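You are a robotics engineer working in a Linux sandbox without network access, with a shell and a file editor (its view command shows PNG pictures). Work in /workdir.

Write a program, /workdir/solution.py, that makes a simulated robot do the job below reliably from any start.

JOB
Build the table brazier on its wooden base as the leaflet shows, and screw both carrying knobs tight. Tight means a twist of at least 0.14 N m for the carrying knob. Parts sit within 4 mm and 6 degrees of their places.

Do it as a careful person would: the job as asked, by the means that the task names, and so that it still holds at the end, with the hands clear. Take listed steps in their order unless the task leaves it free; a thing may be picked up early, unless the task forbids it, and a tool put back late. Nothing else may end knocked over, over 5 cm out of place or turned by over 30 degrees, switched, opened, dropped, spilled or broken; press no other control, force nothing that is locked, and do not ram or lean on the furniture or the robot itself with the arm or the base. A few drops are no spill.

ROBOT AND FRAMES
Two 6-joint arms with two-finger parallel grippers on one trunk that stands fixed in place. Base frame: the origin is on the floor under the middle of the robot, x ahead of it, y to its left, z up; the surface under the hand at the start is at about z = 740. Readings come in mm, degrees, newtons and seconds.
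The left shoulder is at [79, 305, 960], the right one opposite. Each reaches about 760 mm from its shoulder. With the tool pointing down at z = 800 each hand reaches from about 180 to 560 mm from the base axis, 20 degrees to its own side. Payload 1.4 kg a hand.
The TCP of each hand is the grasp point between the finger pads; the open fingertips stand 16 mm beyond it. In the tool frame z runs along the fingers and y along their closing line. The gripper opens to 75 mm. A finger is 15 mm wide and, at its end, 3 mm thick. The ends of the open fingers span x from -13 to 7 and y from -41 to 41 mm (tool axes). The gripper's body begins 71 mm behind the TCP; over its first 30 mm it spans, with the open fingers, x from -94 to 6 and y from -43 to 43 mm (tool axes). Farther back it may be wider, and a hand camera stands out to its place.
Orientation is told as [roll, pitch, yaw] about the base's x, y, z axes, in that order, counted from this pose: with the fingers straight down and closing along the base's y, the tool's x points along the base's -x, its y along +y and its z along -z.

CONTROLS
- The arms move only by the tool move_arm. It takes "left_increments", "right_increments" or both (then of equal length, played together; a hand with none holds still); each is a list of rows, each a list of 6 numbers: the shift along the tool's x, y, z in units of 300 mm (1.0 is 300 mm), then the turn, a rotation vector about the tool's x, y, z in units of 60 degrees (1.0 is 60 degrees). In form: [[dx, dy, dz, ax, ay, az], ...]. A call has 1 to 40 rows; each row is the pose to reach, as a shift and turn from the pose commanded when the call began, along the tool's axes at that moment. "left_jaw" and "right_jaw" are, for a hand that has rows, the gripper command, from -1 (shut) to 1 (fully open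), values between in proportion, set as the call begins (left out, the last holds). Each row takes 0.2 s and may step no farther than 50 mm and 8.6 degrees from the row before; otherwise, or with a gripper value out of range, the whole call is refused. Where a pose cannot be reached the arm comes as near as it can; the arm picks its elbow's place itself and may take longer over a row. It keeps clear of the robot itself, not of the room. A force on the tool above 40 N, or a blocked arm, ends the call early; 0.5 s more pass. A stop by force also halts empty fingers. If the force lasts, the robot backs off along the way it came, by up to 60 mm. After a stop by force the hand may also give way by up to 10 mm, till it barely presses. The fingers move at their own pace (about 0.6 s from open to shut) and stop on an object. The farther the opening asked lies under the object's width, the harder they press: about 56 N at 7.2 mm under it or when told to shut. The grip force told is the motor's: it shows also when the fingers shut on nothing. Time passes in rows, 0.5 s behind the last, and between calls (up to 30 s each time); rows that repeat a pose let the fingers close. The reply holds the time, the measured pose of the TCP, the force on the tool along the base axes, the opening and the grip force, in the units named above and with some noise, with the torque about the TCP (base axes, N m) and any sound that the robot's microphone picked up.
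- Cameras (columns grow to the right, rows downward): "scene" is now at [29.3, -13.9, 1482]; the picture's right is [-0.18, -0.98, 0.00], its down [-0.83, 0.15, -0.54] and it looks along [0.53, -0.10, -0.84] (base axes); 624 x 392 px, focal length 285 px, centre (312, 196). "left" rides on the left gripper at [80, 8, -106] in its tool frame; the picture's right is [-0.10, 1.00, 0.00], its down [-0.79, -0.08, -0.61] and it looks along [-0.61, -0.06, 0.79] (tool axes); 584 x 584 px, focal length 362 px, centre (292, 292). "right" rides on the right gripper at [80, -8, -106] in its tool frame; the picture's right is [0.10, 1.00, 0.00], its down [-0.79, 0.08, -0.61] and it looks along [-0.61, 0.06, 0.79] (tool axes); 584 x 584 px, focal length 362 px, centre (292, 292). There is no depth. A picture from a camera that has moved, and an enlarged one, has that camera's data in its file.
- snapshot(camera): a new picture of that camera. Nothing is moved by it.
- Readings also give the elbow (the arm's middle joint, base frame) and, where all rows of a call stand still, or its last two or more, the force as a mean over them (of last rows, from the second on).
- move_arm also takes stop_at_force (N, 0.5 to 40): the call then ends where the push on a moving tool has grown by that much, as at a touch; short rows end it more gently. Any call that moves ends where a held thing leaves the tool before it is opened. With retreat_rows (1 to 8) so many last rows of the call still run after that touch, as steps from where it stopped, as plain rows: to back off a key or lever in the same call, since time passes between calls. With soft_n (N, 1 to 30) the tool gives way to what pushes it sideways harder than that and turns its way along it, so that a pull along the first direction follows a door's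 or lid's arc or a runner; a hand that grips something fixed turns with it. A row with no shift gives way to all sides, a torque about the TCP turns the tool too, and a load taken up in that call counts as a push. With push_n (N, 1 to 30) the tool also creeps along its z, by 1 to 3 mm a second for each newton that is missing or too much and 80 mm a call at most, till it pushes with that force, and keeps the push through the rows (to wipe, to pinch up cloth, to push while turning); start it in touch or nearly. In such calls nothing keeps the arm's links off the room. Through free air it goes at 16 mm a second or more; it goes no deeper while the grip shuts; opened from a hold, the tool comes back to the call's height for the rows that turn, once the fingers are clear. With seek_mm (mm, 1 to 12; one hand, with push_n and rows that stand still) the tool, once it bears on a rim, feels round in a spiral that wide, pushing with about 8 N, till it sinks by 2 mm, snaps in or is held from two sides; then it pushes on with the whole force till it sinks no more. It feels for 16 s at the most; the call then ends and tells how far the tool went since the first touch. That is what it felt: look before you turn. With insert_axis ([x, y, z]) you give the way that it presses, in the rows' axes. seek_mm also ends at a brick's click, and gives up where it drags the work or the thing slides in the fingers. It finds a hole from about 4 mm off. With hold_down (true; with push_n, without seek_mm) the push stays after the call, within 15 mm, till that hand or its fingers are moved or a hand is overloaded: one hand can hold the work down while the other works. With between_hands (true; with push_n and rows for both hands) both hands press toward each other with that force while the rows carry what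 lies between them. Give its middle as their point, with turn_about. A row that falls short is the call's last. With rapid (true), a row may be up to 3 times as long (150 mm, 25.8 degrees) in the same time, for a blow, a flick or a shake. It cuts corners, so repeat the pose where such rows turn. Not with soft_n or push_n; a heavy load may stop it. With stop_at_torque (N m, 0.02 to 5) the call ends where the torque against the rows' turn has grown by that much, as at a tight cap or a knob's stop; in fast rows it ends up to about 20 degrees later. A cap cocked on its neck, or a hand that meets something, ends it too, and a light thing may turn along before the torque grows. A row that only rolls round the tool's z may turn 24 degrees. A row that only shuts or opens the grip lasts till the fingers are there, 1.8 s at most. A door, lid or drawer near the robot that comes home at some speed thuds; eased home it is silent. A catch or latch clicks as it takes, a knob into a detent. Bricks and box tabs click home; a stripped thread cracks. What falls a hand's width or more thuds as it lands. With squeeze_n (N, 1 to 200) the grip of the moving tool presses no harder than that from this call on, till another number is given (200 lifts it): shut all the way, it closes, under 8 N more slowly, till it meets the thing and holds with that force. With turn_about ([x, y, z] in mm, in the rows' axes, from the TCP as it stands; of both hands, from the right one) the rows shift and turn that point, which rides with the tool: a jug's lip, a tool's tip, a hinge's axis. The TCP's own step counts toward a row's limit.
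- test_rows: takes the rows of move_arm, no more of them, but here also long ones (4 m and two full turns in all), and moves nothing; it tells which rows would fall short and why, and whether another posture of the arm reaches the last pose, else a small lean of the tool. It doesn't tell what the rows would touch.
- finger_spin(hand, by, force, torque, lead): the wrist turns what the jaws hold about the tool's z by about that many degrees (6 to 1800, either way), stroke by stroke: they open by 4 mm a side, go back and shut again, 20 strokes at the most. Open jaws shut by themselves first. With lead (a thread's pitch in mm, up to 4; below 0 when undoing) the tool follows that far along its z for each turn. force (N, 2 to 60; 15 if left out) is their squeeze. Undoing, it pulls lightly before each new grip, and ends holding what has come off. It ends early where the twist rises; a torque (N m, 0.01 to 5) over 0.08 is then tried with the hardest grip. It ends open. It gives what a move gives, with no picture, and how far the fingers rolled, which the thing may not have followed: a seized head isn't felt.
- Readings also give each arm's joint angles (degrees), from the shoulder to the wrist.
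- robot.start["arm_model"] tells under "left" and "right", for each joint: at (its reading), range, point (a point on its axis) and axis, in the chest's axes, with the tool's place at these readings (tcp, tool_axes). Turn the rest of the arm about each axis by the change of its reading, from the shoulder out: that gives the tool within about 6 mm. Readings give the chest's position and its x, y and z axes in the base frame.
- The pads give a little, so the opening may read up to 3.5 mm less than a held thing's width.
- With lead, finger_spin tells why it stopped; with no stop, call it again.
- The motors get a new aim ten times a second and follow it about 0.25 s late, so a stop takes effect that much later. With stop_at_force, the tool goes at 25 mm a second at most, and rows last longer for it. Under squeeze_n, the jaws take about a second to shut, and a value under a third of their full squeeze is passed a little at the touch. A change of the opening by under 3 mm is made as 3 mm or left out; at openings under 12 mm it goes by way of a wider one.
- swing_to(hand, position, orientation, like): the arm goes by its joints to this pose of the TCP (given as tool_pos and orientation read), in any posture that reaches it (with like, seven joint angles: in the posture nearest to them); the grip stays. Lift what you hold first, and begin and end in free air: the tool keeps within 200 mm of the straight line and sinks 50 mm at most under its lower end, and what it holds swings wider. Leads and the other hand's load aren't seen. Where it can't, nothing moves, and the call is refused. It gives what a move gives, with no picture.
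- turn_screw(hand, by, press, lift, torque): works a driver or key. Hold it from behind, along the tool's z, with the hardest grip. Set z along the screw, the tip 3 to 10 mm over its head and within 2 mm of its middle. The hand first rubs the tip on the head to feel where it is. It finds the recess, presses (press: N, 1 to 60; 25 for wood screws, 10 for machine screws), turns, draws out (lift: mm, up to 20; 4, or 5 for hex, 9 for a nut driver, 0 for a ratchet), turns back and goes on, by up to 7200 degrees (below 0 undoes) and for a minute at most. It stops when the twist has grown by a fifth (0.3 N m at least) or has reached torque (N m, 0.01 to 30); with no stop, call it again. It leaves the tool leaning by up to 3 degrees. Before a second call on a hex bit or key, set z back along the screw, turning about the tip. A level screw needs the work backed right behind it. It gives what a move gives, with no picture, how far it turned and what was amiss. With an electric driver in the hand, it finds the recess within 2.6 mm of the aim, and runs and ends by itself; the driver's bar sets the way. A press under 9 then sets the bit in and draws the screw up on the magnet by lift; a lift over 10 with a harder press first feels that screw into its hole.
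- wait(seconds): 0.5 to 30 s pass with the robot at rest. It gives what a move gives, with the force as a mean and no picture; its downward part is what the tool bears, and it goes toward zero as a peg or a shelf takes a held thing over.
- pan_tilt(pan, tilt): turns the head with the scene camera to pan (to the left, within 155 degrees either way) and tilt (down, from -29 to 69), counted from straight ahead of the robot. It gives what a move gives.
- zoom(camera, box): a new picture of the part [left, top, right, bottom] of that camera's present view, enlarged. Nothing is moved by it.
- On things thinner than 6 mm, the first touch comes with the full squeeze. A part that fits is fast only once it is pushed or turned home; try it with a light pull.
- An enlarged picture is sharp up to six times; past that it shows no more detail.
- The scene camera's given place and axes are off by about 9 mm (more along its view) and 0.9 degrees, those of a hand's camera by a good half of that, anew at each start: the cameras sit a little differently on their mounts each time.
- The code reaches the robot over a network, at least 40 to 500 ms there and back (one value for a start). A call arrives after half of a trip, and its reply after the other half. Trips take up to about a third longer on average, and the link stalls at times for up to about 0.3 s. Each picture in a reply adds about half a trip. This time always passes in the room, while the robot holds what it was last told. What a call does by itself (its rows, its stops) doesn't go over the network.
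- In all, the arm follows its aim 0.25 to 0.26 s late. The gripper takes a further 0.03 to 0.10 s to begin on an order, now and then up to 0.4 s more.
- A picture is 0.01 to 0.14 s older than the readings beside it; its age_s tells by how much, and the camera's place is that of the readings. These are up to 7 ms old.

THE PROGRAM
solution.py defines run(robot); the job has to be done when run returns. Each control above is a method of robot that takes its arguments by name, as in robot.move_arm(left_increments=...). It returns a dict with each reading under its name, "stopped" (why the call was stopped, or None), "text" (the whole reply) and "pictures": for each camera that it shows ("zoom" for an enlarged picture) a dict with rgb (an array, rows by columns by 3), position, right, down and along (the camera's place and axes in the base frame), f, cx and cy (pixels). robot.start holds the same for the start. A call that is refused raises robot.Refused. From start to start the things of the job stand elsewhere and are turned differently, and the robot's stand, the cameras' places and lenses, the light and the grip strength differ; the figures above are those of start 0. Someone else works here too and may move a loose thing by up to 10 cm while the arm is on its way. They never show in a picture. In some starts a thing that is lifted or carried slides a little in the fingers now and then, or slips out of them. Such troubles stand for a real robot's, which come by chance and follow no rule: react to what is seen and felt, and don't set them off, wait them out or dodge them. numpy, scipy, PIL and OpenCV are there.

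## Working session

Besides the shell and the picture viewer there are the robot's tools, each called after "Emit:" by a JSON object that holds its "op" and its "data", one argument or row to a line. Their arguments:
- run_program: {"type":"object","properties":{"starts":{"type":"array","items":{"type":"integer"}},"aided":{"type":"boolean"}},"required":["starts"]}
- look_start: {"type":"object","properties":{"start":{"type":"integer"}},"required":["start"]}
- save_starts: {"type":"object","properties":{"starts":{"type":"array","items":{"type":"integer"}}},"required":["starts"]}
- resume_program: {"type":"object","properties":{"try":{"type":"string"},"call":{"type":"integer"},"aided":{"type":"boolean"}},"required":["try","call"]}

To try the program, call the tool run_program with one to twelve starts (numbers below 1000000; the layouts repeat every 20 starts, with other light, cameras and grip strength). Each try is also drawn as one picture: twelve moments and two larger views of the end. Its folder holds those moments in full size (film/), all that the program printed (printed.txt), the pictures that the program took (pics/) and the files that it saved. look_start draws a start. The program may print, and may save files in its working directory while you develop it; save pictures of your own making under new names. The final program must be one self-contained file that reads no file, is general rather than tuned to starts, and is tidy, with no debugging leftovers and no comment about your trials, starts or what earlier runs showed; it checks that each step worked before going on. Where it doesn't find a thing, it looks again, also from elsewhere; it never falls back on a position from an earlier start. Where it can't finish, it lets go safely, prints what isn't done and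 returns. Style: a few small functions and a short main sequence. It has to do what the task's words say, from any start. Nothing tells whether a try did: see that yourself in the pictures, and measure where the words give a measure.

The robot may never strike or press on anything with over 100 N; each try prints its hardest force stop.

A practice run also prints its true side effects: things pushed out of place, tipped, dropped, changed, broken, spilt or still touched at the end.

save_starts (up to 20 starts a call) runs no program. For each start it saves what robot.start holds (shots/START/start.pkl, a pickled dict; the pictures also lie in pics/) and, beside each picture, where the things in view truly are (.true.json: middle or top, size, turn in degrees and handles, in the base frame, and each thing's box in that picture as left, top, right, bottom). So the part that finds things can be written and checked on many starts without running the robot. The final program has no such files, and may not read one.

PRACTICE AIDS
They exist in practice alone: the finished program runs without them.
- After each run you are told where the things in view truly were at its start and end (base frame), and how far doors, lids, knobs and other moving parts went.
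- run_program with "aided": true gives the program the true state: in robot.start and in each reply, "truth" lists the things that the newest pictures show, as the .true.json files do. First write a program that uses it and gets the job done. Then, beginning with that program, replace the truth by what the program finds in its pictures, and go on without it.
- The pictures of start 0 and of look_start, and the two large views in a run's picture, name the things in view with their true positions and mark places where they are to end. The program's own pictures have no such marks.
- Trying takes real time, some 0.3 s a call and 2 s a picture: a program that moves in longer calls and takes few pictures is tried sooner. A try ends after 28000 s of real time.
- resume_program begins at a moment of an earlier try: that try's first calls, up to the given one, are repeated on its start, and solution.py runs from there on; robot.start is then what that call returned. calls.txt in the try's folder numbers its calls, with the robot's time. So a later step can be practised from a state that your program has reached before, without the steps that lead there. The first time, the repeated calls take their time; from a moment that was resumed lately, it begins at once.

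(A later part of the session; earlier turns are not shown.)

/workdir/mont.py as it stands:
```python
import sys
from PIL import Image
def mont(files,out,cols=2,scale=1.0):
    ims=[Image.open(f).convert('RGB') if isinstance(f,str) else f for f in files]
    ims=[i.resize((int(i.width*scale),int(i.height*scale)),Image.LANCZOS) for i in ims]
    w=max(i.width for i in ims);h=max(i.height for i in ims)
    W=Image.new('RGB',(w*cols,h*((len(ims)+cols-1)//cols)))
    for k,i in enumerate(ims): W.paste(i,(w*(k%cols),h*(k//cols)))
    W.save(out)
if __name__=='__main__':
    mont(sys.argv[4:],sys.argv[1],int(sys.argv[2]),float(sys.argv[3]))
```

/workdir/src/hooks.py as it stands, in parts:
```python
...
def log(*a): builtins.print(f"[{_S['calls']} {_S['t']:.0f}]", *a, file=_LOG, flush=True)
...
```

Emit:
{"op": "run_program", "data": {
  "starts": [40,41,42,43,44,45,46,47,48,49,50,51]
}}

```text
start 40: the program ran to its end; ended at 163 s after 115 calls; force stops 0; side effects: none; picture: runs/019_start40/film.png
truly, at the start (base frame, mm): brazier base middle [600.0, -98.0, 763.0], turned -90.0 degrees; firebrick middle [359.0, 195.0, 751.0], turned 103.0 degrees; firebrick middle [422.0, 33.0, 751.0], turned 20.0 degrees; firebrick middle [402.0, -349.0, 751.0], turned 135.0 degrees; firebrick middle [403.0, -480.0, 751.0], turned -89.0 degrees; notched end plate middle [462.0, 288.0, 792.0], turned -114.0 degrees; side plate middle [546.0, 251.0, 781.0], turned -114.0 degrees; notched end plate middle [504.0, 270.0, 792.0], turned -114.0 degrees; side plate middle [588.0, 232.0, 781.0], turned -114.0 degrees; grill bar middle [494.0, -474.0, 767.0], turned -92.0 degrees; grill bar middle [534.0, -476.0, 767.0], turned -92.0 degrees; grill bar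 middle [574.0, -477.0, 767.0], turned -92.0 degrees; grill bar middle [614.0, -478.0, 767.0], turned -92.0 degrees; grill bar middle [654.0, -480.0, 767.0], turned -92.0 degrees; grill bar middle [694.0, -481.0, 767.0], turned -92.0 degrees; carrying knob middle [423.0, -143.0, 758.0], turned -22.0 degrees
truly, at the end (base frame, mm): brazier base middle [600.0, -98.0, 763.0], turned -90.0 degrees; firebrick middle [359.0, 195.0, 751.0], turned 103.0 degrees; firebrick middle [422.0, 33.0, 751.0], turned 20.0 degrees; firebrick middle [402.0, -349.0, 751.0], turned 135.0 degrees; firebrick middle [403.0, -480.0, 751.0], turned -89.0 degrees; notched end plate middle [462.0, 288.0, 792.0], turned -114.0 degrees; side plate middle [546.0, 251.0, 781.0], turned -114.0 degrees; notched end plate middle [504.0, 270.0, 792.0], turned -114.0 degrees; side plate middle [588.0, 232.0, 781.0], turned -114.0 degrees; grill bar middle [494.0, -474.0, 767.0], turned -92.0 degrees; grill bar middle [534.0, -476.0, 767.0], turned -92.0 degrees; grill bar middle [574.0, -477.0, 767.0], turned -92.0 degrees; grill bar middle [614.0, -478.0, 767.0], turned -92.0 degrees; grill bar middle [654.0, -480.0, 767.0], turned -92.0 degrees; grill bar middle [694.0, -481.0, 767.0], turned -92.0 degrees; carrying knob middle [423.0, -143.0, 758.0], turned -22.0 degrees
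Setback: there is no room to bring the base into reach
Setback: there is no room to bring the base into reach
Setback: there is no room to bring the base into reach
Setback: there is no room to bring the base into reach
Setback: there is no room to bring the base into reach
Traceback (most recent call last):
  File "solution.py", line 1390, in run
    carry_on(world)
    ~~~~~~~~^^^^^^^
  File "solution.py", line 1378, in carry_on
    recover(world)
    ~~~~~~~^^^^^^^
  File "solution.py", line 1474, in recover
    if _S["recovers"] > MAXREC: raise KeyboardInterrupt("too many setbacks")
                                ^^^^^^^^^^^^^^^^^^^^^^^^^^^^^^^^^^^^^^^^^^^^
KeyboardInterrupt: too many setbacks

start 41: the program ran to its end; ended at 373 s after 206 calls; force stops 0; side effects: grill knob1 is still touched; picture: runs/019_start41/film.png
truly, at the start (base frame, mm): brazier base middle [509.0, -9.0, 763.0], turned -82.0 degrees; firebrick middle [372.0, 427.0, 751.0], turned -2.0 degrees; firebrick middle [268.0, 80.0, 751.0], turned -87.0 degrees; firebrick middle [282.0, -238.0, 751.0], turned -174.0 degrees; firebrick middle [326.0, -401.0, 751.0], turned 58.0 degrees; notched end plate middle [511.0, 388.0, 792.0], turned -122.0 degrees; side plate middle [589.0, 340.0, 781.0], turned -122.0 degrees; notched end plate middle [550.0, 364.0, 792.0], turned -122.0 degrees; side plate middle [628.0, 315.0, 781.0], turned -122.0 degrees; grill bar middle [446.0, -364.0, 767.0], turned -96.0 degrees; grill bar middle [486.0, -368.0, 767.0], turned -96.0 degrees; grill bar middle [525.0, -373.0, 767.0], turned -96.0 degrees; grill bar middle [565.0, -377.0, 767.0], turned -96.0 degrees; grill bar middle [605.0, -382.0, 767.0], turned -96.0 degrees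; grill bar middle [645.0, -386.0, 767.0], turned -96.0 degrees; carrying knob middle [411.0, 224.0, 758.0], turned -101.0 degrees
truly, at the end (base frame, mm): brazier base middle [509.0, -9.0, 763.0], turned -82.0 degrees; firebrick middle [372.0, 427.0, 751.0], turned -2.0 degrees; firebrick middle [347.0, 328.0, 751.0], turned 0.0 degrees; firebrick middle [282.0, -238.0, 751.0], turned -174.0 degrees; notched end plate middle [511.0, 388.0, 792.0], turned -122.0 degrees; side plate middle [589.0, 340.0, 781.0], turned -122.0 degrees; notched end plate middle [550.0, 364.0, 792.0], turned -122.0 degrees; side plate middle [628.0, 315.0, 781.0], turned -122.0 degrees; grill bar middle [525.0, -373.0, 767.0], turned -96.0 degrees; grill bar middle [565.0, -377.0, 767.0], turned -96.0 degrees; grill bar middle [605.0, -382.0, 767.0], turned -96.0 degrees; grill bar middle [645.0, -386.0, 767.0], turned -96.0 degrees; carrying knob middle [277.0, 417.0, 758.0], turned -102.0 degrees; carrying knob middle [343.0, -56.0, 759.0], turned -79.0 degrees; bar rest middle [546.0, -375.0, 753.0], turned -96.0 degrees; plate holder middle [570.0, 352.0, 755.0], turned -122.0 degrees
Setback: the carrying knob is not where it was expected
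Setback: a carrying knob was not gripped
Setback: a carrying knob was not gripped
Setback: a carrying knob was not gripped
Setback: a carrying knob was not gripped
Traceback (most recent call last):
  File "solution.py", line 1390, in run
    carry_on(world)
    ~~~~~~~~^^^^^^^
  File "solution.py", line 1378, in carry_on
    recover(world)
    ~~~~~~~^^^^^^^
  File "solution.py", line 1474, in recover
    if _S["recovers"] > MAXREC: raise KeyboardInterrupt("too many setbacks")
                                ^^^^^^^^^^^^^^^^^^^^^^^^^^^^^^^^^^^^^^^^^^^^
KeyboardInterrupt: too many setbacks

start 42: the program ran to its end; ended at 1536 s after 846 calls; force stops 1, the hardest at 40 N; side effects: grill bar4 is still touched; picture: runs/019_start42/film.png
truly, at the start (base frame, mm): brazier base middle [563.0, 43.0, 763.0], turned -83.0 degrees; firebrick middle [327.0, 355.0, 751.0], turned 21.0 degrees; firebrick middle [309.0, 188.0, 751.0], turned -79.0 degrees; firebrick middle [332.0, -13.0, 751.0], turned 30.0 degrees; firebrick middle [398.0, -264.0, 751.0], turned 63.0 degrees; notched end plate middle [434.0, 404.0, 792.0], turned -100.0 degrees; side plate middle [524.0, 388.0, 781.0], turned -100.0 degrees; notched end plate middle [479.0, 396.0, 792.0], turned -100.0 degrees; side plate middle [570.0, 380.0, 781.0], turned -100.0 degrees; grill bar middle [504.0, -304.0, 767.0], turned -108.0 degrees; grill bar middle [542.0, -317.0, 767.0], turned -108.0 degrees; grill bar middle [580.0, -329.0, 767.0], turned -108.0 degrees; grill bar middle [618.0, -341.0, 767.0], turned -108.0 degrees; grill bar middle [657.0, -353.0, 767.0], turned -108.0 degrees; grill bar middle [695.0, -365.0, 767.0], turned -108.0 degrees; carrying knob middle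 [343.0, 90.0, 758.0], turned 175.0 degrees
truly, at the end (base frame, mm): brazier base middle [396.0, 33.0, 763.0], turned -90.0 degrees; firebrick middle [361.0, 84.0, 775.0], turned -90.0 degrees; firebrick middle [430.0, 84.0, 775.0], turned -90.0 degrees; firebrick middle [360.0, -19.0, 775.0], turned 90.0 degrees; firebrick middle [430.0, -19.0, 775.0], turned 90.0 degrees; notched end plate middle [396.0, -73.0, 806.0], turned 180.0 degrees; side plate middle [470.0, 32.0, 805.0], turned 90.0 degrees; notched end plate middle [395.0, 139.0, 806.0], turned 0.0 degrees; side plate middle [322.0, 33.0, 805.0], turned -90.0 degrees; grill bar middle [453.0, 31.0, 846.0], turned 90.0 degrees; grill bar middle [431.0, 34.0, 846.0], turned 90.0 degrees; grill bar middle [407.0, 31.0, 846.0], turned 90.0 degrees; grill bar middle [384.0, 27.0, 846.0], turned 90.0 degrees; grill bar middle [679.0, -356.0, 767.0], turned -107.0 degrees; grill bar middle [716.0, -368.0, 767.0], turned -107.0 degrees; carrying knob middle [427.0, 290.0, 758.0], turned 7.0 degrees
Setback: the firebrick is not where it was expected
Setback: the carrying knob is not where it was expected
Setback: the left arm stopped: stopped in row 1 (left hand): the force on the tool passed its limit at 40 N (the readings are from after the stop); the commanded pose is now the measured one
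Setback: a grill bar was not gripped
Setback: a grill bar was not gripped
Traceback (most recent call last):
  File "solution.py", line 1390, in run
    carry_on(world)
    ~~~~~~~~^^^^^^^
  File "solution.py", line 1378, in carry_on
    recover(world)
    ~~~~~~~^^^^^^^
  File "solution.py", line 1474, in recover
    if _S["recovers"] > MAXREC: raise KeyboardInterrupt("too many setbacks")
                                ^^^^^^^^^^^^^^^^^^^^^^^^^^^^^^^^^^^^^^^^^^^^
KeyboardInterrupt: too many setbacks

start 43: the program ran to its end; ended at 1718 s after 1043 calls; force stops 0; side effects: none; picture: runs/019_start43/film.png
truly, at the start (base frame, mm): brazier base middle [506.0, 21.0, 763.0], turned 87.0 degrees; firebrick middle [370.0, 364.0, 751.0], turned 82.0 degrees; firebrick middle [324.0, 119.0, 751.0], turned -21.0 degrees; firebrick middle [281.0, -90.0, 751.0], turned -104.0 degrees; firebrick middle [282.0, -271.0, 751.0], turned -104.0 degrees; notched end plate middle [465.0, 397.0, 792.0], turned -110.0 degrees; side plate middle [551.0, 366.0, 781.0], turned -110.0 degrees; notched end plate middle [508.0, 381.0, 792.0], turned -110.0 degrees; side plate middle [595.0, 351.0, 781.0], turned -110.0 degrees; grill bar middle [361.0, -318.0, 767.0], turned -84.0 degrees; grill bar middle [401.0, -314.0, 767.0], turned -84.0 degrees; grill bar middle [441.0, -310.0, 767.0], turned -84.0 degrees; grill bar middle [481.0, -305.0, 767.0], turned -84.0 degrees; grill bar middle [520.0, -301.0, 767.0], turned -84.0 degrees; grill bar middle [560.0, -297.0, 767.0], turned -84.0 degrees; carrying knob middle [313.0, 39.0, 758.0], turned -179.0 degrees
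truly, at the end (base frame, mm): brazier base middle [387.0, 28.0, 763.0], turned 90.0 degrees; firebrick middle [422.0, 79.0, 775.0], turned -89.0 degrees; firebrick middle [352.0, 79.0, 775.0], turned -90.0 degrees; firebrick middle [422.0, -23.0, 775.0], turned -90.0 degrees; firebrick middle [352.0, -24.0, 775.0], turned 91.0 degrees; notched end plate middle [387.0, -78.0, 806.0], turned -180.0 degrees; side plate middle [461.0, 28.0, 805.0], turned 90.0 degrees; notched end plate middle [386.0, 134.0, 806.0], turned -180.0 degrees; side plate middle [313.0, 27.0, 805.0], turned -90.0 degrees; grill bar middle [445.0, 27.0, 846.0], turned 90.0 degrees; grill bar middle [421.0, 28.0, 846.0], turned 90.0 degrees; grill bar middle [398.0, 28.0, 846.0], turned 91.0 degrees; grill bar middle [375.0, 28.0, 846.0], turned 90.0 degrees; grill bar middle [353.0, 26.0, 846.0], turned 90.0 degrees; grill bar middle [329.0, 27.0, 846.0], turned 91.0 degrees; carrying knob middle [386.0, 178.0, 779.0], turned -99.0 degrees
The brazier is built and both knobs are tight.

start 44: the program ran to its end; ended at 1466 s after 817 calls; force stops 0; side effects: grill bar4 is still touched; picture: runs/019_start44/film.png
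truly, at the start (base frame, mm): brazier base middle [592.0, 24.0, 763.0], turned -76.0 degrees; firebrick middle [376.0, 471.0, 751.0], turned 168.0 degrees; firebrick middle [384.0, 236.0, 751.0], turned 22.0 degrees; firebrick middle [388.0, -203.0, 751.0], turned -93.0 degrees; firebrick middle [410.0, -386.0, 751.0], turned 110.0 degrees; notched end plate middle [474.0, 395.0, 792.0], turned -92.0 degrees; side plate middle [566.0, 391.0, 781.0], turned -92.0 degrees; notched end plate middle [520.0, 393.0, 792.0], turned -92.0 degrees; side plate middle [612.0, 389.0, 781.0], turned -92.0 degrees; grill bar middle [480.0, -335.0, 767.0], turned -90.0 degrees; grill bar middle [520.0, -335.0, 767.0], turned -90.0 degrees; grill bar middle [560.0, -335.0, 767.0], turned -90.0 degrees; grill bar middle [600.0, -335.0, 767.0], turned -90.0 degrees; grill bar middle [640.0, -335.0, 767.0], turned -90.0 degrees; grill bar middle [680.0, -334.0, 767.0], turned -90.0 degrees; carrying knob middle [374.0, -112.0, 758.0], turned 130.0 degrees
truly, at the end (base frame, mm): brazier base middle [397.0, 34.0, 763.0], turned -90.0 degrees; firebrick middle [432.0, 86.0, 775.0], turned 90.0 degrees; firebrick middle [362.0, 86.0, 775.0], turned -90.0 degrees; firebrick middle [433.0, -17.0, 775.0], turned 90.0 degrees; firebrick middle [362.0, -17.0, 775.0], turned -90.0 degrees; notched end plate middle [397.0, -72.0, 806.0], turned -180.0 degrees; side plate middle [472.0, 35.0, 805.0], turned 90.0 degrees; notched end plate middle [398.0, 140.0, 806.0], turned 0.0 degrees; side plate middle [324.0, 35.0, 805.0], turned -90.0 degrees; grill bar middle [455.0, 31.0, 846.0], turned 90.0 degrees; grill bar middle [432.0, 30.0, 846.0], turned 90.0 degrees; grill bar middle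 [409.0, 36.0, 846.0], turned 90.0 degrees; grill bar middle [386.0, 34.0, 846.0], turned 90.0 degrees; grill bar middle [680.0, -333.0, 767.0], turned -89.0 degrees; grill bar middle [719.0, -332.0, 767.0], turned -89.0 degrees; carrying knob middle [318.0, -415.0, 758.0], turned 132.0 degrees
Setback: a grill bar was not gripped
Setback: a grill bar was not gripped
Setback: a grill bar was not gripped
Setback: a grill bar was not gripped
Setback: a grill bar was not gripped
Traceback (most recent call last):
  File "solution.py", line 1390, in run
    carry_on(world)
    ~~~~~~~~^^^^^^^
  File "solution.py", line 1378, in carry_on
    recover(world)
    ~~~~~~~^^^^^^^
  File "solution.py", line 1474, in recover
    if _S["recovers"] > MAXREC: raise KeyboardInterrupt("too many setbacks")
                                ^^^^^^^^^^^^^^^^^^^^^^^^^^^^^^^^^^^^^^^^^^^^
KeyboardInterrupt: too many setbacks

start 45: the program ran to its end; ended at 1948 s after 1092 calls; force stops 0; side effects: none; picture: runs/019_start45/film.png
truly, at the start (base frame, mm): brazier base middle [548.0, 24.0, 763.0], turned -98.0 degrees; firebrick middle [415.0, 299.0, 751.0], turned 83.0 degrees; firebrick middle [299.0, 271.0, 751.0], turned -86.0 degrees; firebrick middle [345.0, -89.0, 751.0], turned -94.0 degrees; firebrick middle [346.0, -354.0, 751.0], turned -76.0 degrees; notched end plate middle [546.0, 363.0, 792.0], turned -65.0 degrees; side plate middle [629.0, 402.0, 781.0], turned -65.0 degrees; notched end plate middle [588.0, 383.0, 792.0], turned -65.0 degrees; side plate middle [671.0, 422.0, 781.0], turned -65.0 degrees; grill bar middle [438.0, -331.0, 767.0], turned -80.0 degrees; grill bar middle [478.0, -324.0, 767.0], turned -80.0 degrees; grill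 bar middle [517.0, -317.0, 767.0], turned -80.0 degrees; grill bar middle [556.0, -311.0, 767.0], turned -80.0 degrees; grill bar middle [596.0, -304.0, 767.0], turned -80.0 degrees; grill bar middle [635.0, -297.0, 767.0], turned -80.0 degrees; carrying knob middle [306.0, 133.0, 758.0], turned -178.0 degrees
truly, at the end (base frame, mm): brazier base middle [385.0, 31.0, 763.0], turned -90.0 degrees; firebrick middle [420.0, 82.0, 775.0], turned 90.0 degrees; firebrick middle [350.0, 82.0, 775.0], turned -90.0 degrees; firebrick middle [421.0, -21.0, 775.0], turned -90.0 degrees; firebrick middle [350.0, -21.0, 775.0], turned 91.0 degrees; notched end plate middle [385.0, -76.0, 806.0], turned 0.0 degrees; side plate middle [459.0, 31.0, 805.0], turned -90.0 degrees; notched end plate middle [385.0, 136.0, 806.0], turned 0.0 degrees; side plate middle [311.0, 30.0, 805.0], turned -90.0 degrees; grill bar middle [442.0, 30.0, 846.0], turned 90.0 degrees; grill bar middle [419.0, 30.0, 846.0], turned 90.0 degrees; grill bar middle [396.0, 29.0, 846.0], turned 90.0 degrees; grill bar middle [373.0, 31.0, 846.0], turned 90.0 degrees; grill bar middle [350.0, 30.0, 846.0], turned -90.0 degrees; grill bar middle [328.0, 29.0, 846.0], turned -90.0 degrees; carrying knob middle [385.0, 181.0, 779.0], turned -99.0 degrees
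The brazier is built and both knobs are tight.

start 46: the program ran to its end; ended at 1504 s after 819 calls; force stops 0; side effects: grill bar4 is still touched; picture: runs/019_start46/film.png
truly, at the start (base frame, mm): brazier base middle [513.0, 20.0, 763.0], turned 95.0 degrees; firebrick middle [389.0, 443.0, 751.0], turned -64.0 degrees; firebrick middle [350.0, 284.0, 751.0], turned -44.0 degrees; firebrick middle [322.0, -87.0, 751.0], turned -24.0 degrees; firebrick middle [382.0, -303.0, 751.0], turned 107.0 degrees; notched end plate middle [572.0, 343.0, 792.0], turned -62.0 degrees; side plate middle [653.0, 386.0, 781.0], turned -62.0 degrees; notched end plate middle [612.0, 364.0, 792.0], turned -62.0 degrees; side plate middle [694.0, 407.0, 781.0], turned -62.0 degrees; grill bar middle [504.0, -322.0, 767.0], turned -101.0 degrees; grill bar middle [543.0, -329.0, 767.0], turned -101.0 degrees; grill bar middle [583.0, -337.0, 767.0], turned -101.0 degrees; grill bar middle [622.0, -344.0, 767.0], turned -101.0 degrees; grill bar middle [661.0, -352.0, 767.0], turned -101.0 degrees; grill bar middle [700.0, -360.0, 767.0], turned -101.0 degrees; carrying knob middle [329.0, 138.0, 758.0], turned 87.0 degrees
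truly, at the end (base frame, mm): brazier base middle [384.0, 36.0, 763.0], turned 91.0 degrees; firebrick middle [417.0, 89.0, 775.0], turned -89.0 degrees; firebrick middle [347.0, 87.0, 775.0], turned -89.0 degrees; firebrick middle [419.0, -14.0, 775.0], turned 92.0 degrees; firebrick middle [350.0, -16.0, 775.0], turned -88.0 degrees; notched end plate middle [385.0, -70.0, 806.0], turned 1.0 degrees; side plate middle [457.0, 37.0, 805.0], turned -89.0 degrees; notched end plate middle [381.0, 142.0, 806.0], turned 1.0 degrees; side plate middle [309.0, 35.0, 805.0], turned -89.0 degrees; grill bar middle [441.0, 38.0, 846.0], turned 91.0 degrees; grill bar middle [417.0, 37.0, 846.0], turned 91.0 degrees; grill bar middle [395.0, 37.0, 846.0], turned 91.0 degrees; grill bar middle [372.0, 34.0, 846.0], turned 91.0 degrees; grill bar middle [704.0, -359.0, 767.0], turned -100.0 degrees; grill bar middle [744.0, -365.0, 767.0], turned -100.0 degrees; carrying knob middle [312.0, 407.0, 758.0], turned 87.0 degrees
Setback: a grill bar was not gripped
Setback: a grill bar was not gripped
Setback: a grill bar was not gripped
Setback: a grill bar was not gripped
Setback: a grill bar was not gripped
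Traceback (most recent call last):
  File "solution.py", line 1390, in run
    carry_on(world)
    ~~~~~~~~^^^^^^^
  File "solution.py", line 1378, in carry_on
    recover(world)
    ~~~~~~~^^^^^^^
  File "solution.py", line 1474, in recover
    if _S["recovers"] > MAXREC: raise KeyboardInterrupt("too many setbacks")
                                ^^^^^^^^^^^^^^^^^^^^^^^^^^^^^^^^^^^^^^^^^^^^
KeyboardInterrupt: too many setbacks

start 47: the program ran to its end; ended at 703 s after 392 calls; force stops 3, the hardest at 45 N; side effects: none; picture: runs/019_start47/film.png
truly, at the start (base frame, mm): brazier base middle [547.0, -76.0, 763.0], turned -80.0 degrees; firebrick middle [348.0, 319.0, 751.0], turned 66.0 degrees; firebrick middle [348.0, -20.0, 751.0], turned 166.0 degrees; firebrick middle [353.0, -208.0, 751.0], turned -179.0 degrees; firebrick middle [347.0, -453.0, 751.0], turned 36.0 degrees; notched end plate middle [490.0, 245.0, 792.0], turned -76.0 degrees; side plate middle [579.0, 267.0, 781.0], turned -76.0 degrees; notched end plate middle [535.0, 256.0, 792.0], turned -76.0 degrees; side plate middle [624.0, 279.0, 781.0], turned -76.0 degrees; grill bar middle [477.0, -435.0, 767.0], turned -99.0 degrees; grill bar middle [517.0, -441.0, 767.0], turned -99.0 degrees; grill bar middle [556.0, -447.0, 767.0], turned -99.0 degrees; grill bar middle [596.0, -453.0, 767.0], turned -99.0 degrees; grill bar middle [635.0, -460.0, 767.0], turned -99.0 degrees; grill bar middle [675.0, -466.0, 767.0], turned -99.0 degrees; carrying knob middle [337.0, -117.0, 758.0], turned -58.0 degrees
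truly, at the end (base frame, mm): brazier base middle [395.0, -17.0, 763.0], turned -89.0 degrees; firebrick middle [429.0, 35.0, 775.0], turned -89.0 degrees; firebrick middle [360.0, 34.0, 775.0], turned 91.0 degrees; firebrick middle [430.0, -68.0, 775.0], turned -89.0 degrees; firebrick middle [360.0, -69.0, 775.0], turned -89.0 degrees; notched end plate middle [556.0, 294.0, 792.0], turned -85.0 degrees; side plate middle [648.0, 270.0, 781.0], turned -85.0 degrees; notched end plate middle [602.0, 266.0, 792.0], turned -85.0 degrees; side plate middle [694.0, 274.0, 781.0], turned -85.0 degrees; grill bar middle [477.0, -435.0, 767.0], turned -99.0 degrees; grill bar middle [517.0, -441.0, 767.0], turned -99.0 degrees; grill bar middle [556.0, -447.0, 767.0], turned -99.0 degrees; grill bar middle [596.0, -453.0, 767.0], turned -99.0 degrees; grill bar middle [635.0, -460.0, 767.0], turned -99.0 degrees; grill bar middle [675.0, -466.0, 767.0], turned -99.0 degrees; carrying knob middle [283.0, 369.0, 758.0], turned -89.0 degrees
Setback: the firebrick is not where it was expected
Setback: the left arm stopped: stopped in row 1 (left hand): the force on the tool passed its limit at 45 N (the readings are from after the stop); the commanded pose is now the measured one
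Setback: the plate rack was not gripped
Setback: the left arm stopped: stopped in row 1 (left hand): the force on the tool passed its limit at 40 N (the readings are from after the stop); the commanded pose is now the measured one
Setback: the left arm stopped: stopped in row 4 (left hand): the force on the tool passed its limit at 40 N (the readings are from after the stop); the commanded pose is now the measured one
Traceback (most recent call last):
  File "solution.py", line 1390, in run
    carry_on(world)
    ~~~~~~~~^^^^^^^
  File "solution.py", line 1378, in carry_on
    recover(world)
    ~~~~~~~^^^^^^^
  File "solution.py", line 1474, in recover
    if _S["recovers"] > MAXREC: raise KeyboardInterrupt("too many setbacks")
                                ^^^^^^^^^^^^^^^^^^^^^^^^^^^^^^^^^^^^^^^^^^^^
KeyboardInterrupt: too many setbacks

start 48: the program ran to its end; ended at 1928 s after 1162 calls; force stops 0; side effects: none; picture: runs/019_start48/film.png
truly, at the start (base frame, mm): brazier base middle [512.0, 0.0, 763.0], turned -90.0 degrees; firebrick middle [322.0, 460.0, 751.0], turned -144.0 degrees; firebrick middle [278.0, 237.0, 751.0], turned -97.0 degrees; firebrick middle [293.0, -358.0, 751.0], turned -120.0 degrees; firebrick middle [312.0, -83.0, 751.0], turned 84.0 degrees; notched end plate middle [443.0, 331.0, 792.0], turned -70.0 degrees; side plate middle [529.0, 363.0, 781.0], turned -70.0 degrees; notched end plate middle [486.0, 347.0, 792.0], turned -70.0 degrees; side plate middle [572.0, 379.0, 781.0], turned -70.0 degrees; grill bar middle [394.0, -389.0, 767.0], turned -75.0 degrees; grill bar middle [433.0, -379.0, 767.0], turned -75.0 degrees; grill bar middle [471.0, -368.0, 767.0], turned -75.0 degrees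; grill bar middle [510.0, -358.0, 767.0], turned -75.0 degrees; grill bar middle [549.0, -348.0, 767.0], turned -75.0 degrees; grill bar middle [587.0, -338.0, 767.0], turned -75.0 degrees; carrying knob middle [249.0, 27.0, 758.0], turned 130.0 degrees
truly, at the end (base frame, mm): brazier base middle [390.0, 39.0, 763.0], turned -89.0 degrees; firebrick middle [424.0, 90.0, 775.0], turned 91.0 degrees; firebrick middle [354.0, 90.0, 775.0], turned -90.0 degrees; firebrick middle [355.0, -13.0, 775.0], turned 91.0 degrees; firebrick middle [426.0, -12.0, 775.0], turned 91.0 degrees; notched end plate middle [391.0, -67.0, 806.0], turned 0.0 degrees; side plate middle [464.0, 39.0, 805.0], turned -89.0 degrees; notched end plate middle [389.0, 145.0, 806.0], turned 0.0 degrees; side plate middle [316.0, 39.0, 805.0], turned 91.0 degrees; grill bar middle [447.0, 39.0, 846.0], turned 91.0 degrees; grill bar middle [425.0, 37.0, 846.0], turned 91.0 degrees; grill bar middle [402.0, 39.0, 846.0], turned 91.0 degrees; grill bar middle [379.0, 39.0, 846.0], turned 91.0 degrees; grill bar middle [355.0, 37.0, 846.0], turned 91.0 degrees; grill bar middle [333.0, 38.0, 846.0], turned -89.0 degrees; carrying knob middle [392.0, -111.0, 779.0], turned -40.0 degrees
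Setback: the left arm stopped: row 1 steps farther than a row can; nothing moved
The brazier is built and both knobs are tight.

start 49: the program ran to its end; ended at 1443 s after 784 calls; force stops 0; side effects: grill bar5 is still touched; picture: runs/019_start49/film.png
truly, at the start (base frame, mm): brazier base middle [525.0, 30.0, 763.0], turned -90.0 degrees; firebrick middle [373.0, 131.0, 751.0], turned 94.0 degrees; firebrick middle [335.0, 288.0, 751.0], turned -169.0 degrees; firebrick middle [332.0, -70.0, 751.0], turned -81.0 degrees; firebrick middle [333.0, -237.0, 751.0], turned -79.0 degrees; notched end plate middle [516.0, 418.0, 792.0], turned -103.0 degrees; side plate middle [605.0, 397.0, 781.0], turned -103.0 degrees; notched end plate middle [560.0, 407.0, 792.0], turned -103.0 degrees; side plate middle [650.0, 386.0, 781.0], turned -103.0 degrees; grill bar middle [467.0, -288.0, 767.0], turned -88.0 degrees; grill bar middle [507.0, -287.0, 767.0], turned -88.0 degrees; grill bar middle [547.0, -286.0, 767.0], turned -88.0 degrees; grill bar middle [587.0, -284.0, 767.0], turned -88.0 degrees; grill bar middle [627.0, -283.0, 767.0], turned -88.0 degrees; grill bar middle [667.0, -282.0, 767.0], turned -88.0 degrees; carrying knob middle [447.0, 259.0, 758.0], turned -146.0 degrees
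truly, at the end (base frame, mm): brazier base middle [385.0, 39.0, 763.0], turned -89.0 degrees; firebrick middle [348.0, 89.0, 775.0], turned 91.0 degrees; firebrick middle [419.0, 91.0, 775.0], turned 92.0 degrees; firebrick middle [421.0, -12.0, 775.0], turned -89.0 degrees; firebrick middle [352.0, -14.0, 775.0], turned 92.0 degrees; notched end plate middle [387.0, -67.0, 806.0], turned -178.0 degrees; side plate middle [459.0, 41.0, 805.0], turned 92.0 degrees; notched end plate middle [382.0, 145.0, 806.0], turned 1.0 degrees; side plate middle [311.0, 37.0, 805.0], turned 92.0 degrees; grill bar middle [442.0, 39.0, 846.0], turned 91.0 degrees; grill bar middle [420.0, 39.0, 846.0], turned 91.0 degrees; grill bar middle [396.0, 36.0, 846.0], turned 91.0 degrees; grill bar middle [373.0, 38.0, 846.0], turned 91.0 degrees; grill bar middle [350.0, 37.0, 846.0], turned 91.0 degrees; grill bar middle [712.0, -282.0, 767.0], turned -88.0 degrees; carrying knob middle [447.0, 259.0, 758.0], turned -146.0 degrees
Setback: a grill bar was not gripped
Setback: a grill bar was not gripped
Setback: a grill bar was not gripped
Setback: a grill bar was not gripped
Setback: a grill bar was not gripped
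Traceback (most recent call last):
  File "solution.py", line 1390, in run
    carry_on(world)
    ~~~~~~~~^^^^^^^
  File "solution.py", line 1378, in carry_on
    recover(world)
    ~~~~~~~^^^^^^^
  File "solution.py", line 1474, in recover
    if _S["recovers"] > MAXREC: raise KeyboardInterrupt("too many setbacks")
                                ^^^^^^^^^^^^^^^^^^^^^^^^^^^^^^^^^^^^^^^^^^^^
KeyboardInterrupt: too many setbacks

start 50: the program ran to its end; ended at 1967 s after 1225 calls; force stops 0; side effects: none; picture: runs/019_start50/film.png
truly, at the start (base frame, mm): brazier base middle [496.0, 23.0, 763.0], turned -91.0 degrees; firebrick middle [290.0, 481.0, 751.0], turned -22.0 degrees; firebrick middle [352.0, 273.0, 751.0], turned 49.0 degrees; firebrick middle [254.0, -92.0, 751.0], turned 62.0 degrees; firebrick middle [300.0, -254.0, 751.0], turned 87.0 degrees; notched end plate middle [500.0, 386.0, 792.0], turned -81.0 degrees; side plate middle [591.0, 399.0, 781.0], turned -81.0 degrees; notched end plate middle [545.0, 393.0, 792.0], turned -81.0 degrees; side plate middle [636.0, 406.0, 781.0], turned -81.0 degrees; grill bar middle [412.0, -326.0, 767.0], turned -85.0 degrees; grill bar middle [452.0, -322.0, 767.0], turned -85.0 degrees; grill bar middle [492.0, -319.0, 767.0], turned -85.0 degrees; grill bar middle [531.0, -315.0, 767.0], turned -85.0 degrees; grill bar middle [571.0, -312.0, 767.0], turned -85.0 degrees; grill bar middle [611.0, -308.0, 767.0], turned -85.0 degrees; carrying knob middle [355.0, -140.0, 758.0], turned 47.0 degrees
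truly, at the end (base frame, mm): brazier base middle [390.0, 34.0, 763.0], turned -89.0 degrees; firebrick middle [424.0, 86.0, 775.0], turned -89.0 degrees; firebrick middle [353.0, 84.0, 775.0], turned -89.0 degrees; firebrick middle [356.0, -19.0, 775.0], turned 92.0 degrees; firebrick middle [426.0, -17.0, 775.0], turned -88.0 degrees; notched end plate middle [392.0, -72.0, 806.0], turned 1.0 degrees; side plate middle [464.0, 36.0, 805.0], turned -89.0 degrees; notched end plate middle [388.0, 140.0, 806.0], turned 1.0 degrees; side plate middle [316.0, 31.0, 805.0], turned -89.0 degrees; grill bar middle [448.0, 34.0, 846.0], turned 91.0 degrees; grill bar middle [425.0, 34.0, 846.0], turned 92.0 degrees; grill bar middle [402.0, 33.0, 846.0], turned 91.0 degrees; grill bar middle [379.0, 32.0, 846.0], turned 92.0 degrees; grill bar middle [356.0, 32.0, 846.0], turned 91.0 degrees; grill bar middle [332.0, 31.0, 846.0], turned 91.0 degrees; carrying knob middle [394.0, -116.0, 779.0], turned -33.0 degrees
Setback: the firebrick is not where it was expected
Setback: the right arm stopped: stopped in row 3 (right hand): the held thing left the tool; the commanded pose is now the measured one
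The brazier is built and both knobs are tight.

start 51: the program ran to its end; ended at 648 s after 366 calls; force stops 0; side effects: grill end0 is still touched; picture: runs/019_start51/film.png
truly, at the start (base frame, mm): brazier base middle [567.0, -61.0, 763.0], turned -84.0 degrees; firebrick middle [339.0, 363.0, 751.0], turned 41.0 degrees; firebrick middle [380.0, 22.0, 751.0], turned -34.0 degrees; firebrick middle [315.0, -224.0, 751.0], turned -27.0 degrees; firebrick middle [343.0, -376.0, 751.0], turned 29.0 degrees; notched end plate middle [448.0, 288.0, 792.0], turned -93.0 degrees; side plate middle [540.0, 284.0, 781.0], turned -93.0 degrees; notched end plate middle [494.0, 286.0, 792.0], turned -93.0 degrees; side plate middle [586.0, 282.0, 781.0], turned -93.0 degrees; grill bar middle [497.0, -378.0, 767.0], turned -109.0 degrees; grill bar middle [535.0, -391.0, 767.0], turned -109.0 degrees; grill bar middle [573.0, -404.0, 767.0], turned -109.0 degrees; grill bar middle [610.0, -417.0, 767.0], turned -109.0 degrees; grill bar middle [648.0, -430.0, 767.0], turned -109.0 degrees; grill bar middle [686.0, -443.0, 767.0], turned -109.0 degrees; carrying knob middle [284.0, -57.0, 758.0], turned 71.0 degrees
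truly, at the end (base frame, mm): brazier base middle [398.0, -26.0, 763.0], turned -92.0 degrees; firebrick middle [433.0, 24.0, 775.0], turned -91.0 degrees; firebrick middle [364.0, 27.0, 775.0], turned -92.0 degrees; firebrick middle [431.0, -78.0, 775.0], turned 89.0 degrees; firebrick middle [361.0, -76.0, 775.0], turned 88.0 degrees; notched end plate middle [363.0, -94.0, 846.0], turned 180.0 degrees; side plate middle [540.0, 284.0, 781.0], turned -93.0 degrees; notched end plate middle [494.0, 286.0, 792.0], turned -93.0 degrees; side plate middle [586.0, 282.0, 781.0], turned -93.0 degrees; grill bar middle [497.0, -378.0, 767.0], turned -109.0 degrees; grill bar middle [535.0, -391.0, 767.0], turned -109.0 degrees; grill bar middle [573.0, -404.0, 767.0], turned -109.0 degrees; grill bar middle [610.0, -417.0, 767.0], turned -109.0 degrees; grill bar middle [648.0, -430.0, 767.0], turned -109.0 degrees; grill bar middle [686.0, -443.0, 767.0], turned -109.0 degrees; carrying knob middle [415.0, 446.0, 758.0], turned 71.0 degrees
Setback: the left arm stopped: row 1 steps farther than a row can; nothing moved
Setback: the left arm stopped: row 1 steps farther than a row can; nothing moved
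Setback: the left arm stopped: row 1 steps farther than a row can; nothing moved
Setback: the left arm stopped: row 1 steps farther than a row can; nothing moved
Setback: the left arm stopped: row 1 steps farther than a row can; nothing moved
Traceback (most recent call last):
  File "solution.py", line 1390, in run
    carry_on(world)
    ~~~~~~~~^^^^^^^
  File "solution.py", line 1378, in carry_on
    recover(world)
    ~~~~~~~^^^^^^^
  File "solution.py", line 1474, in recover
    if _S["recovers"] > MAXREC: raise KeyboardInterrupt("too many setbacks")
                                ^^^^^^^^^^^^^^^^^^^^^^^^^^^^^^^^^^^^^^^^^^^^
KeyboardInterrupt: too many setbacks
```

```bash
cd /workdir; awk 'NR%4==2||NR%4==3' tmp/top.log | paste - - | awk 'NR%6==1' | cut -c1-90| head -12; cd runs; cat > /workdir/lg.sh <<'E'
#!/bin/sh
# usage: lg.sh RUNDIR pattern before after
grep -n -m${5:-1} -B${3:-12} -A${4:-3} "$2" /workdir/runs/$1/log.txt | cut -d- -f2- | sed -E 's/ sd \[[^]]*\]//; s/ +/ /g; s/\[ /[/g' | cut -c1-170
E
chmod +x /workdir/lg.sh; /workdir/lg.sh 019_start44 "not gripped" 22 1; echo; /workdir/lg.sh 019_start41 "not where" 12 45
```

```text
Mem:            3984         267        3809          13          62        3717	1
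Mem:            3984        1452        2185          13         574        2531	23
Mem:            3984        1270        2211          13         736        2714	18
Mem:            3984        1428        2146          13         646        2556	17
Mem:            3984        1349        2221          13         652        2634	17
Mem:            3984         814        2962          13         446        3169	10
Mem:            3984         796        3098          13         328        3187	9
Mem:            3984         686        3262          13         274        3298	7
Mem:            3984         375        3351          13         495        3609	1
Mem:            3984         303        3757          13          95        3681	1
[646 1177] -> pick 9.1 [0.4 0. 0.5 0. 0.1 0. ]
[646 1177] insert right [0. -12. 106. 180.]
[648 1185] fit 174 n=1 share 0.74 w 48 d [0. 0.1 0. 0. -0. -0. ] 0.2s
[648 1185] fit 175 n=69 share 0.55 w 1936 d [1.1 1.1 3.7 0.5 -0.3 0.2] 0.8s
[653 1192] settle 5 err [-0.7 0. -0.5 0.2 -0.2 0. ] bias [-0.4 -1.9 -8.5 1.1 -0.7 -0.2] q [49. 58. 29. 93. -1. -36.]
[654 1192] fit 176 n=1 share 0.64 w 48 d [0. 0.1 0. 0. -0. 0. ] 0.3s
[654 1192] fit 177 n=69 share 0.56 w 1612 d [1.3 1.5 3.8 0.5 -0.1 -0.1] 0.7s
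[657 1196] settle 3 err [0.7 0.5 -0.4 0. 0. -0.1] bias [-0.3 -3.2 -9.1 1.1 -0.8 -0. ] q [49. 58. 31. 91. -1. -36.]
[657 1196] lower right [395. 32. 744. -90.] [0. -12. 106. 180.] 14
[659 1200] -> lower -0.6 [-0.5 0. -0.6 -0.2 -0.1 0. ] aim [0. -11.5]
[664 1207] fit 178 n=70 share 0.55 w 1924 d [0.8 0.7 2.5 -0.1 -0.1 0.1] 0.8s
[664 1207] fit 179 n=1 share 0.73 w 133 d [-0.1 -0.2 -0.1 -0. 0. -0.1] 0.2s
[664 1207] -> mount [-0.1 -0.2 -0.1 -0. 0. -0.1]
[664 1207] CHECKPOINT grill bar 664
[664 1207] mount grill bar
[664 1207] pick right grill bar 0 [0. 0. 0. -0.]
[667 1218] fit 180 n=5 share 0.62 w 411 d [-1.8 -0.3 -0.3 0.1 0.5 0.2] 0.4s
[667 1218] fit 181 n=1 share 0.66 w 127 d [0.1 -0. -0. 0. 0. -0. ] 0.0s
[669 1220] fit 182 n=5 share 0.62 w 419 d [-0.3 0.4 0.3 0. 0.5 -0. ] 0.4s
[669 1220] fit 183 n=1 share 0.65 w 125 d [0. 0. -0. 0. 0. 0.] 0.2s
[673 1227] settle 3 err [-0.6 1.1 0.6 -0.2 -0. 0.1] bias [-2.7 0.6 2.5 0.1 -0. 0. ] q [-9. 65. 37. 59. -5. 86.]
[682 1237] settle 9 err [0.5 8.3 -15.3 0.1 0.1 0.1] bias [-6.9 -20. 20. 3.8 -2.6 -0.1] q [-9. 67. 38. 55. -5. 86.]
450:[683 1239] TROUBLE in pick a grill bar was not gripped
[683 1239] TROUBLE in mount a grill bar was not gripped

[71 153] fit 31 n=2 share 0.68 w 213 d [-5.9 2.7 -1. 0.1 -0.2 0.1] 0.3s
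[73 155] fit 32 n=2 share 0.66 w 228 d [0.2 0.4 -0.9 0.1 -0.1 -0. ] 0.3s
[76 160] settle 2 err [0. -0.5 -0.1 0.2 -0. 0. ] bias [0.3 0.7 1.9 -0.1 0. -0. ] q [-11. 37. 84. 58. 2. -12.]
[77 161] settle 1 err [-0.1 -1.2 -0.1 0.2 -0. 0. ] bias [0.3 0.7 1.9 -0.1 0. -0. ] q [-11. 40. 85. 53. 2. -12.]
[80 166] settle 2 err [1.3 0.4 2.4 0. 0.3 -0. ] bias [-1.4 0.7 -2.4 -0.1 -0.2 -0. ] q [-11. 36. 84. 58. 2. -12.]
[80 166] -> pick 30.2 [0.3 0. -35.5 0. 0. 0. ]
[80 166] set_down left [264. 423. 740. 0.]
[82 171] fit 33 n=2 share 0.65 w 92 d [0.2 0.1 -0.4 -0. -0.2 -0. ] 0.3s
[84 174] settle 2 err [0.4 -0.6 -0.4 0.2 0.2 0.1] bias [-0.1 0.1 0.2 0.3 0. -0.1] q [26. 19. 118. 42. 2. 26.]
[89 180] fit 34 n=2 share 0.65 w 226 d [-0.2 -0.6 0.6 0.3 0.1 0.1] 0.4s
[89 180] pick right carrying knob 0 [0. 0. 0. 0.]
[93 194] fit 35 n=2 share 0.32 w 240 d [41. 10.9 1.6 0.2 -0.2 0. ] 0.3s
77:[93 194] TROUBLE in pick the carrying knob is not where it was expected
[93 194] PRINT Setback: the carrying knob is not where it was expected
[93 194] CHECKPOINT recover 93
[93 194] recover 
[100 209] survey 
[102 210] find base 
[103 210] fit 36 n=18 share 0.66 w 1971 d [3. -7. 0.7 -0.1 -0. -1.2] 0.6s
[103 210] -> find True [505. -10. 740. -83.]
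[103 210] find plate rack 
[104 210] fit 37 n=61 share 0.68 w 2136 d [0.1 -0. 0.4 0.2 -0.1 0. ] 0.8s
[104 210] -> find True [568. 351. 740. -122.]
[104 210] find bar rack 
[105 210] fit 38 n=9 share 0.69 w 1431 d [-0.1 0.4 -1.2 0.3 0.2 0. ] 0.5s
[105 210] -> find True [539. -378. 740. -97.]
[105 210] find firebrick 
[106 210] fit 39 n=1 share 0.71 w 252 d [0. -0.2 -0.6 0. 0. -0. ] 0.3s
[106 210] -> find True [371. 429. 740. 177.]
[106 210] find firebrick 
[107 210] fit 40 n=1 share 0.74 w 249 d [8.4 -3.2 -0.3 0. -0. -0.3] 0.3s
[107 210] -> find True [344. 330. 740. -0.]
[107 210] find firebrick 
[108 210] fit 41 n=1 share 0.75 w 245 d [-0.1 -0.1 -0.1 0. 0. 0. ] 0.3s
[108 210] -> find True [276. -238. 740. -175.]
[108 210] find firebrick 
[109 210] fit 42 n=1 share 0.74 w 251 d [-0.2 0.1 -0.2 -0. -0. 0. ] 0.3s
[109 210] -> find True [318. -403. 740. -122.]
[109 210] find carrying knob 
[110 210] fit 43 n=2 share 0.65 w 246 d [10.9 -2.9 0.2 -0. 0. -0.2] 0.3s
[110 210] -> find True [274. 420. 740. -0.]
[110 210] find carrying knob 
[111 210] fit 44 n=2 share 0.54 w 224 d [29.2 10.2 -0.1 0. -0. -0.5] 0.3s
[111 210] -> find True [325. -51. 740. -0.]
[111 210] CHECKPOINT bring_base 111
[111 210] pick right carrying knob 0 [0. 0. 0. -0.]
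[114 228] fit 45 n=2 share 0.37 w 218 d [5.1 -0.5 0.1 0.1 0. 0.3] 0.3s
[116 230] fit 46 n=2 share 0.42 w 223 d [0.8 -1.8 -0.4 -0. 0. -0.2] 0.4s
[119 235] settle 2 err [-0.1 0.5 -0.9 -0.1 -0.2 0.1] bias [0.4 -1.2 1.6 0.2 0.3 0.2] q [37. 40. 80. 63. -1. 36.]
[120 236] settle 1 err [-0.6 0.5 -0.6 0. -0.1 0.1] bias [0.4 -1.2 1.6 0.2 0.3 0.2] q [37. 42. 82. 58. -1. 36.]
[121 238] TROUBLE in pick a carrying knob was not gripped
[121 238] PRINT Setback: a carrying knob was not gripped
[121 238] CHECKPOINT recover 121
[121 238] recover 
[128 254] survey 
[130 255] find base 
[131 255] fit 47 n=18 share 0.66 w 1971 d [0. -0. 0.8 -0.1 -0. 0. ] 0.5s
[131 255] -> find True [503. -10. 740. -83.]
```

```bash
cd /workdir/runs; /workdir/lg.sh 019_start44 "bring_rack right\|bring_rack  right" 0 32; python /workdir/mont.py /workdir/tmp/m.png 3 0.8 019_start41/f035.jpg 019_start41/f044.jpg 019_start41/f045.jpg 019_start41/f046.jpg 019_start44/f182.jpg 019_start44/film/11*
```

```text
(no output)
```

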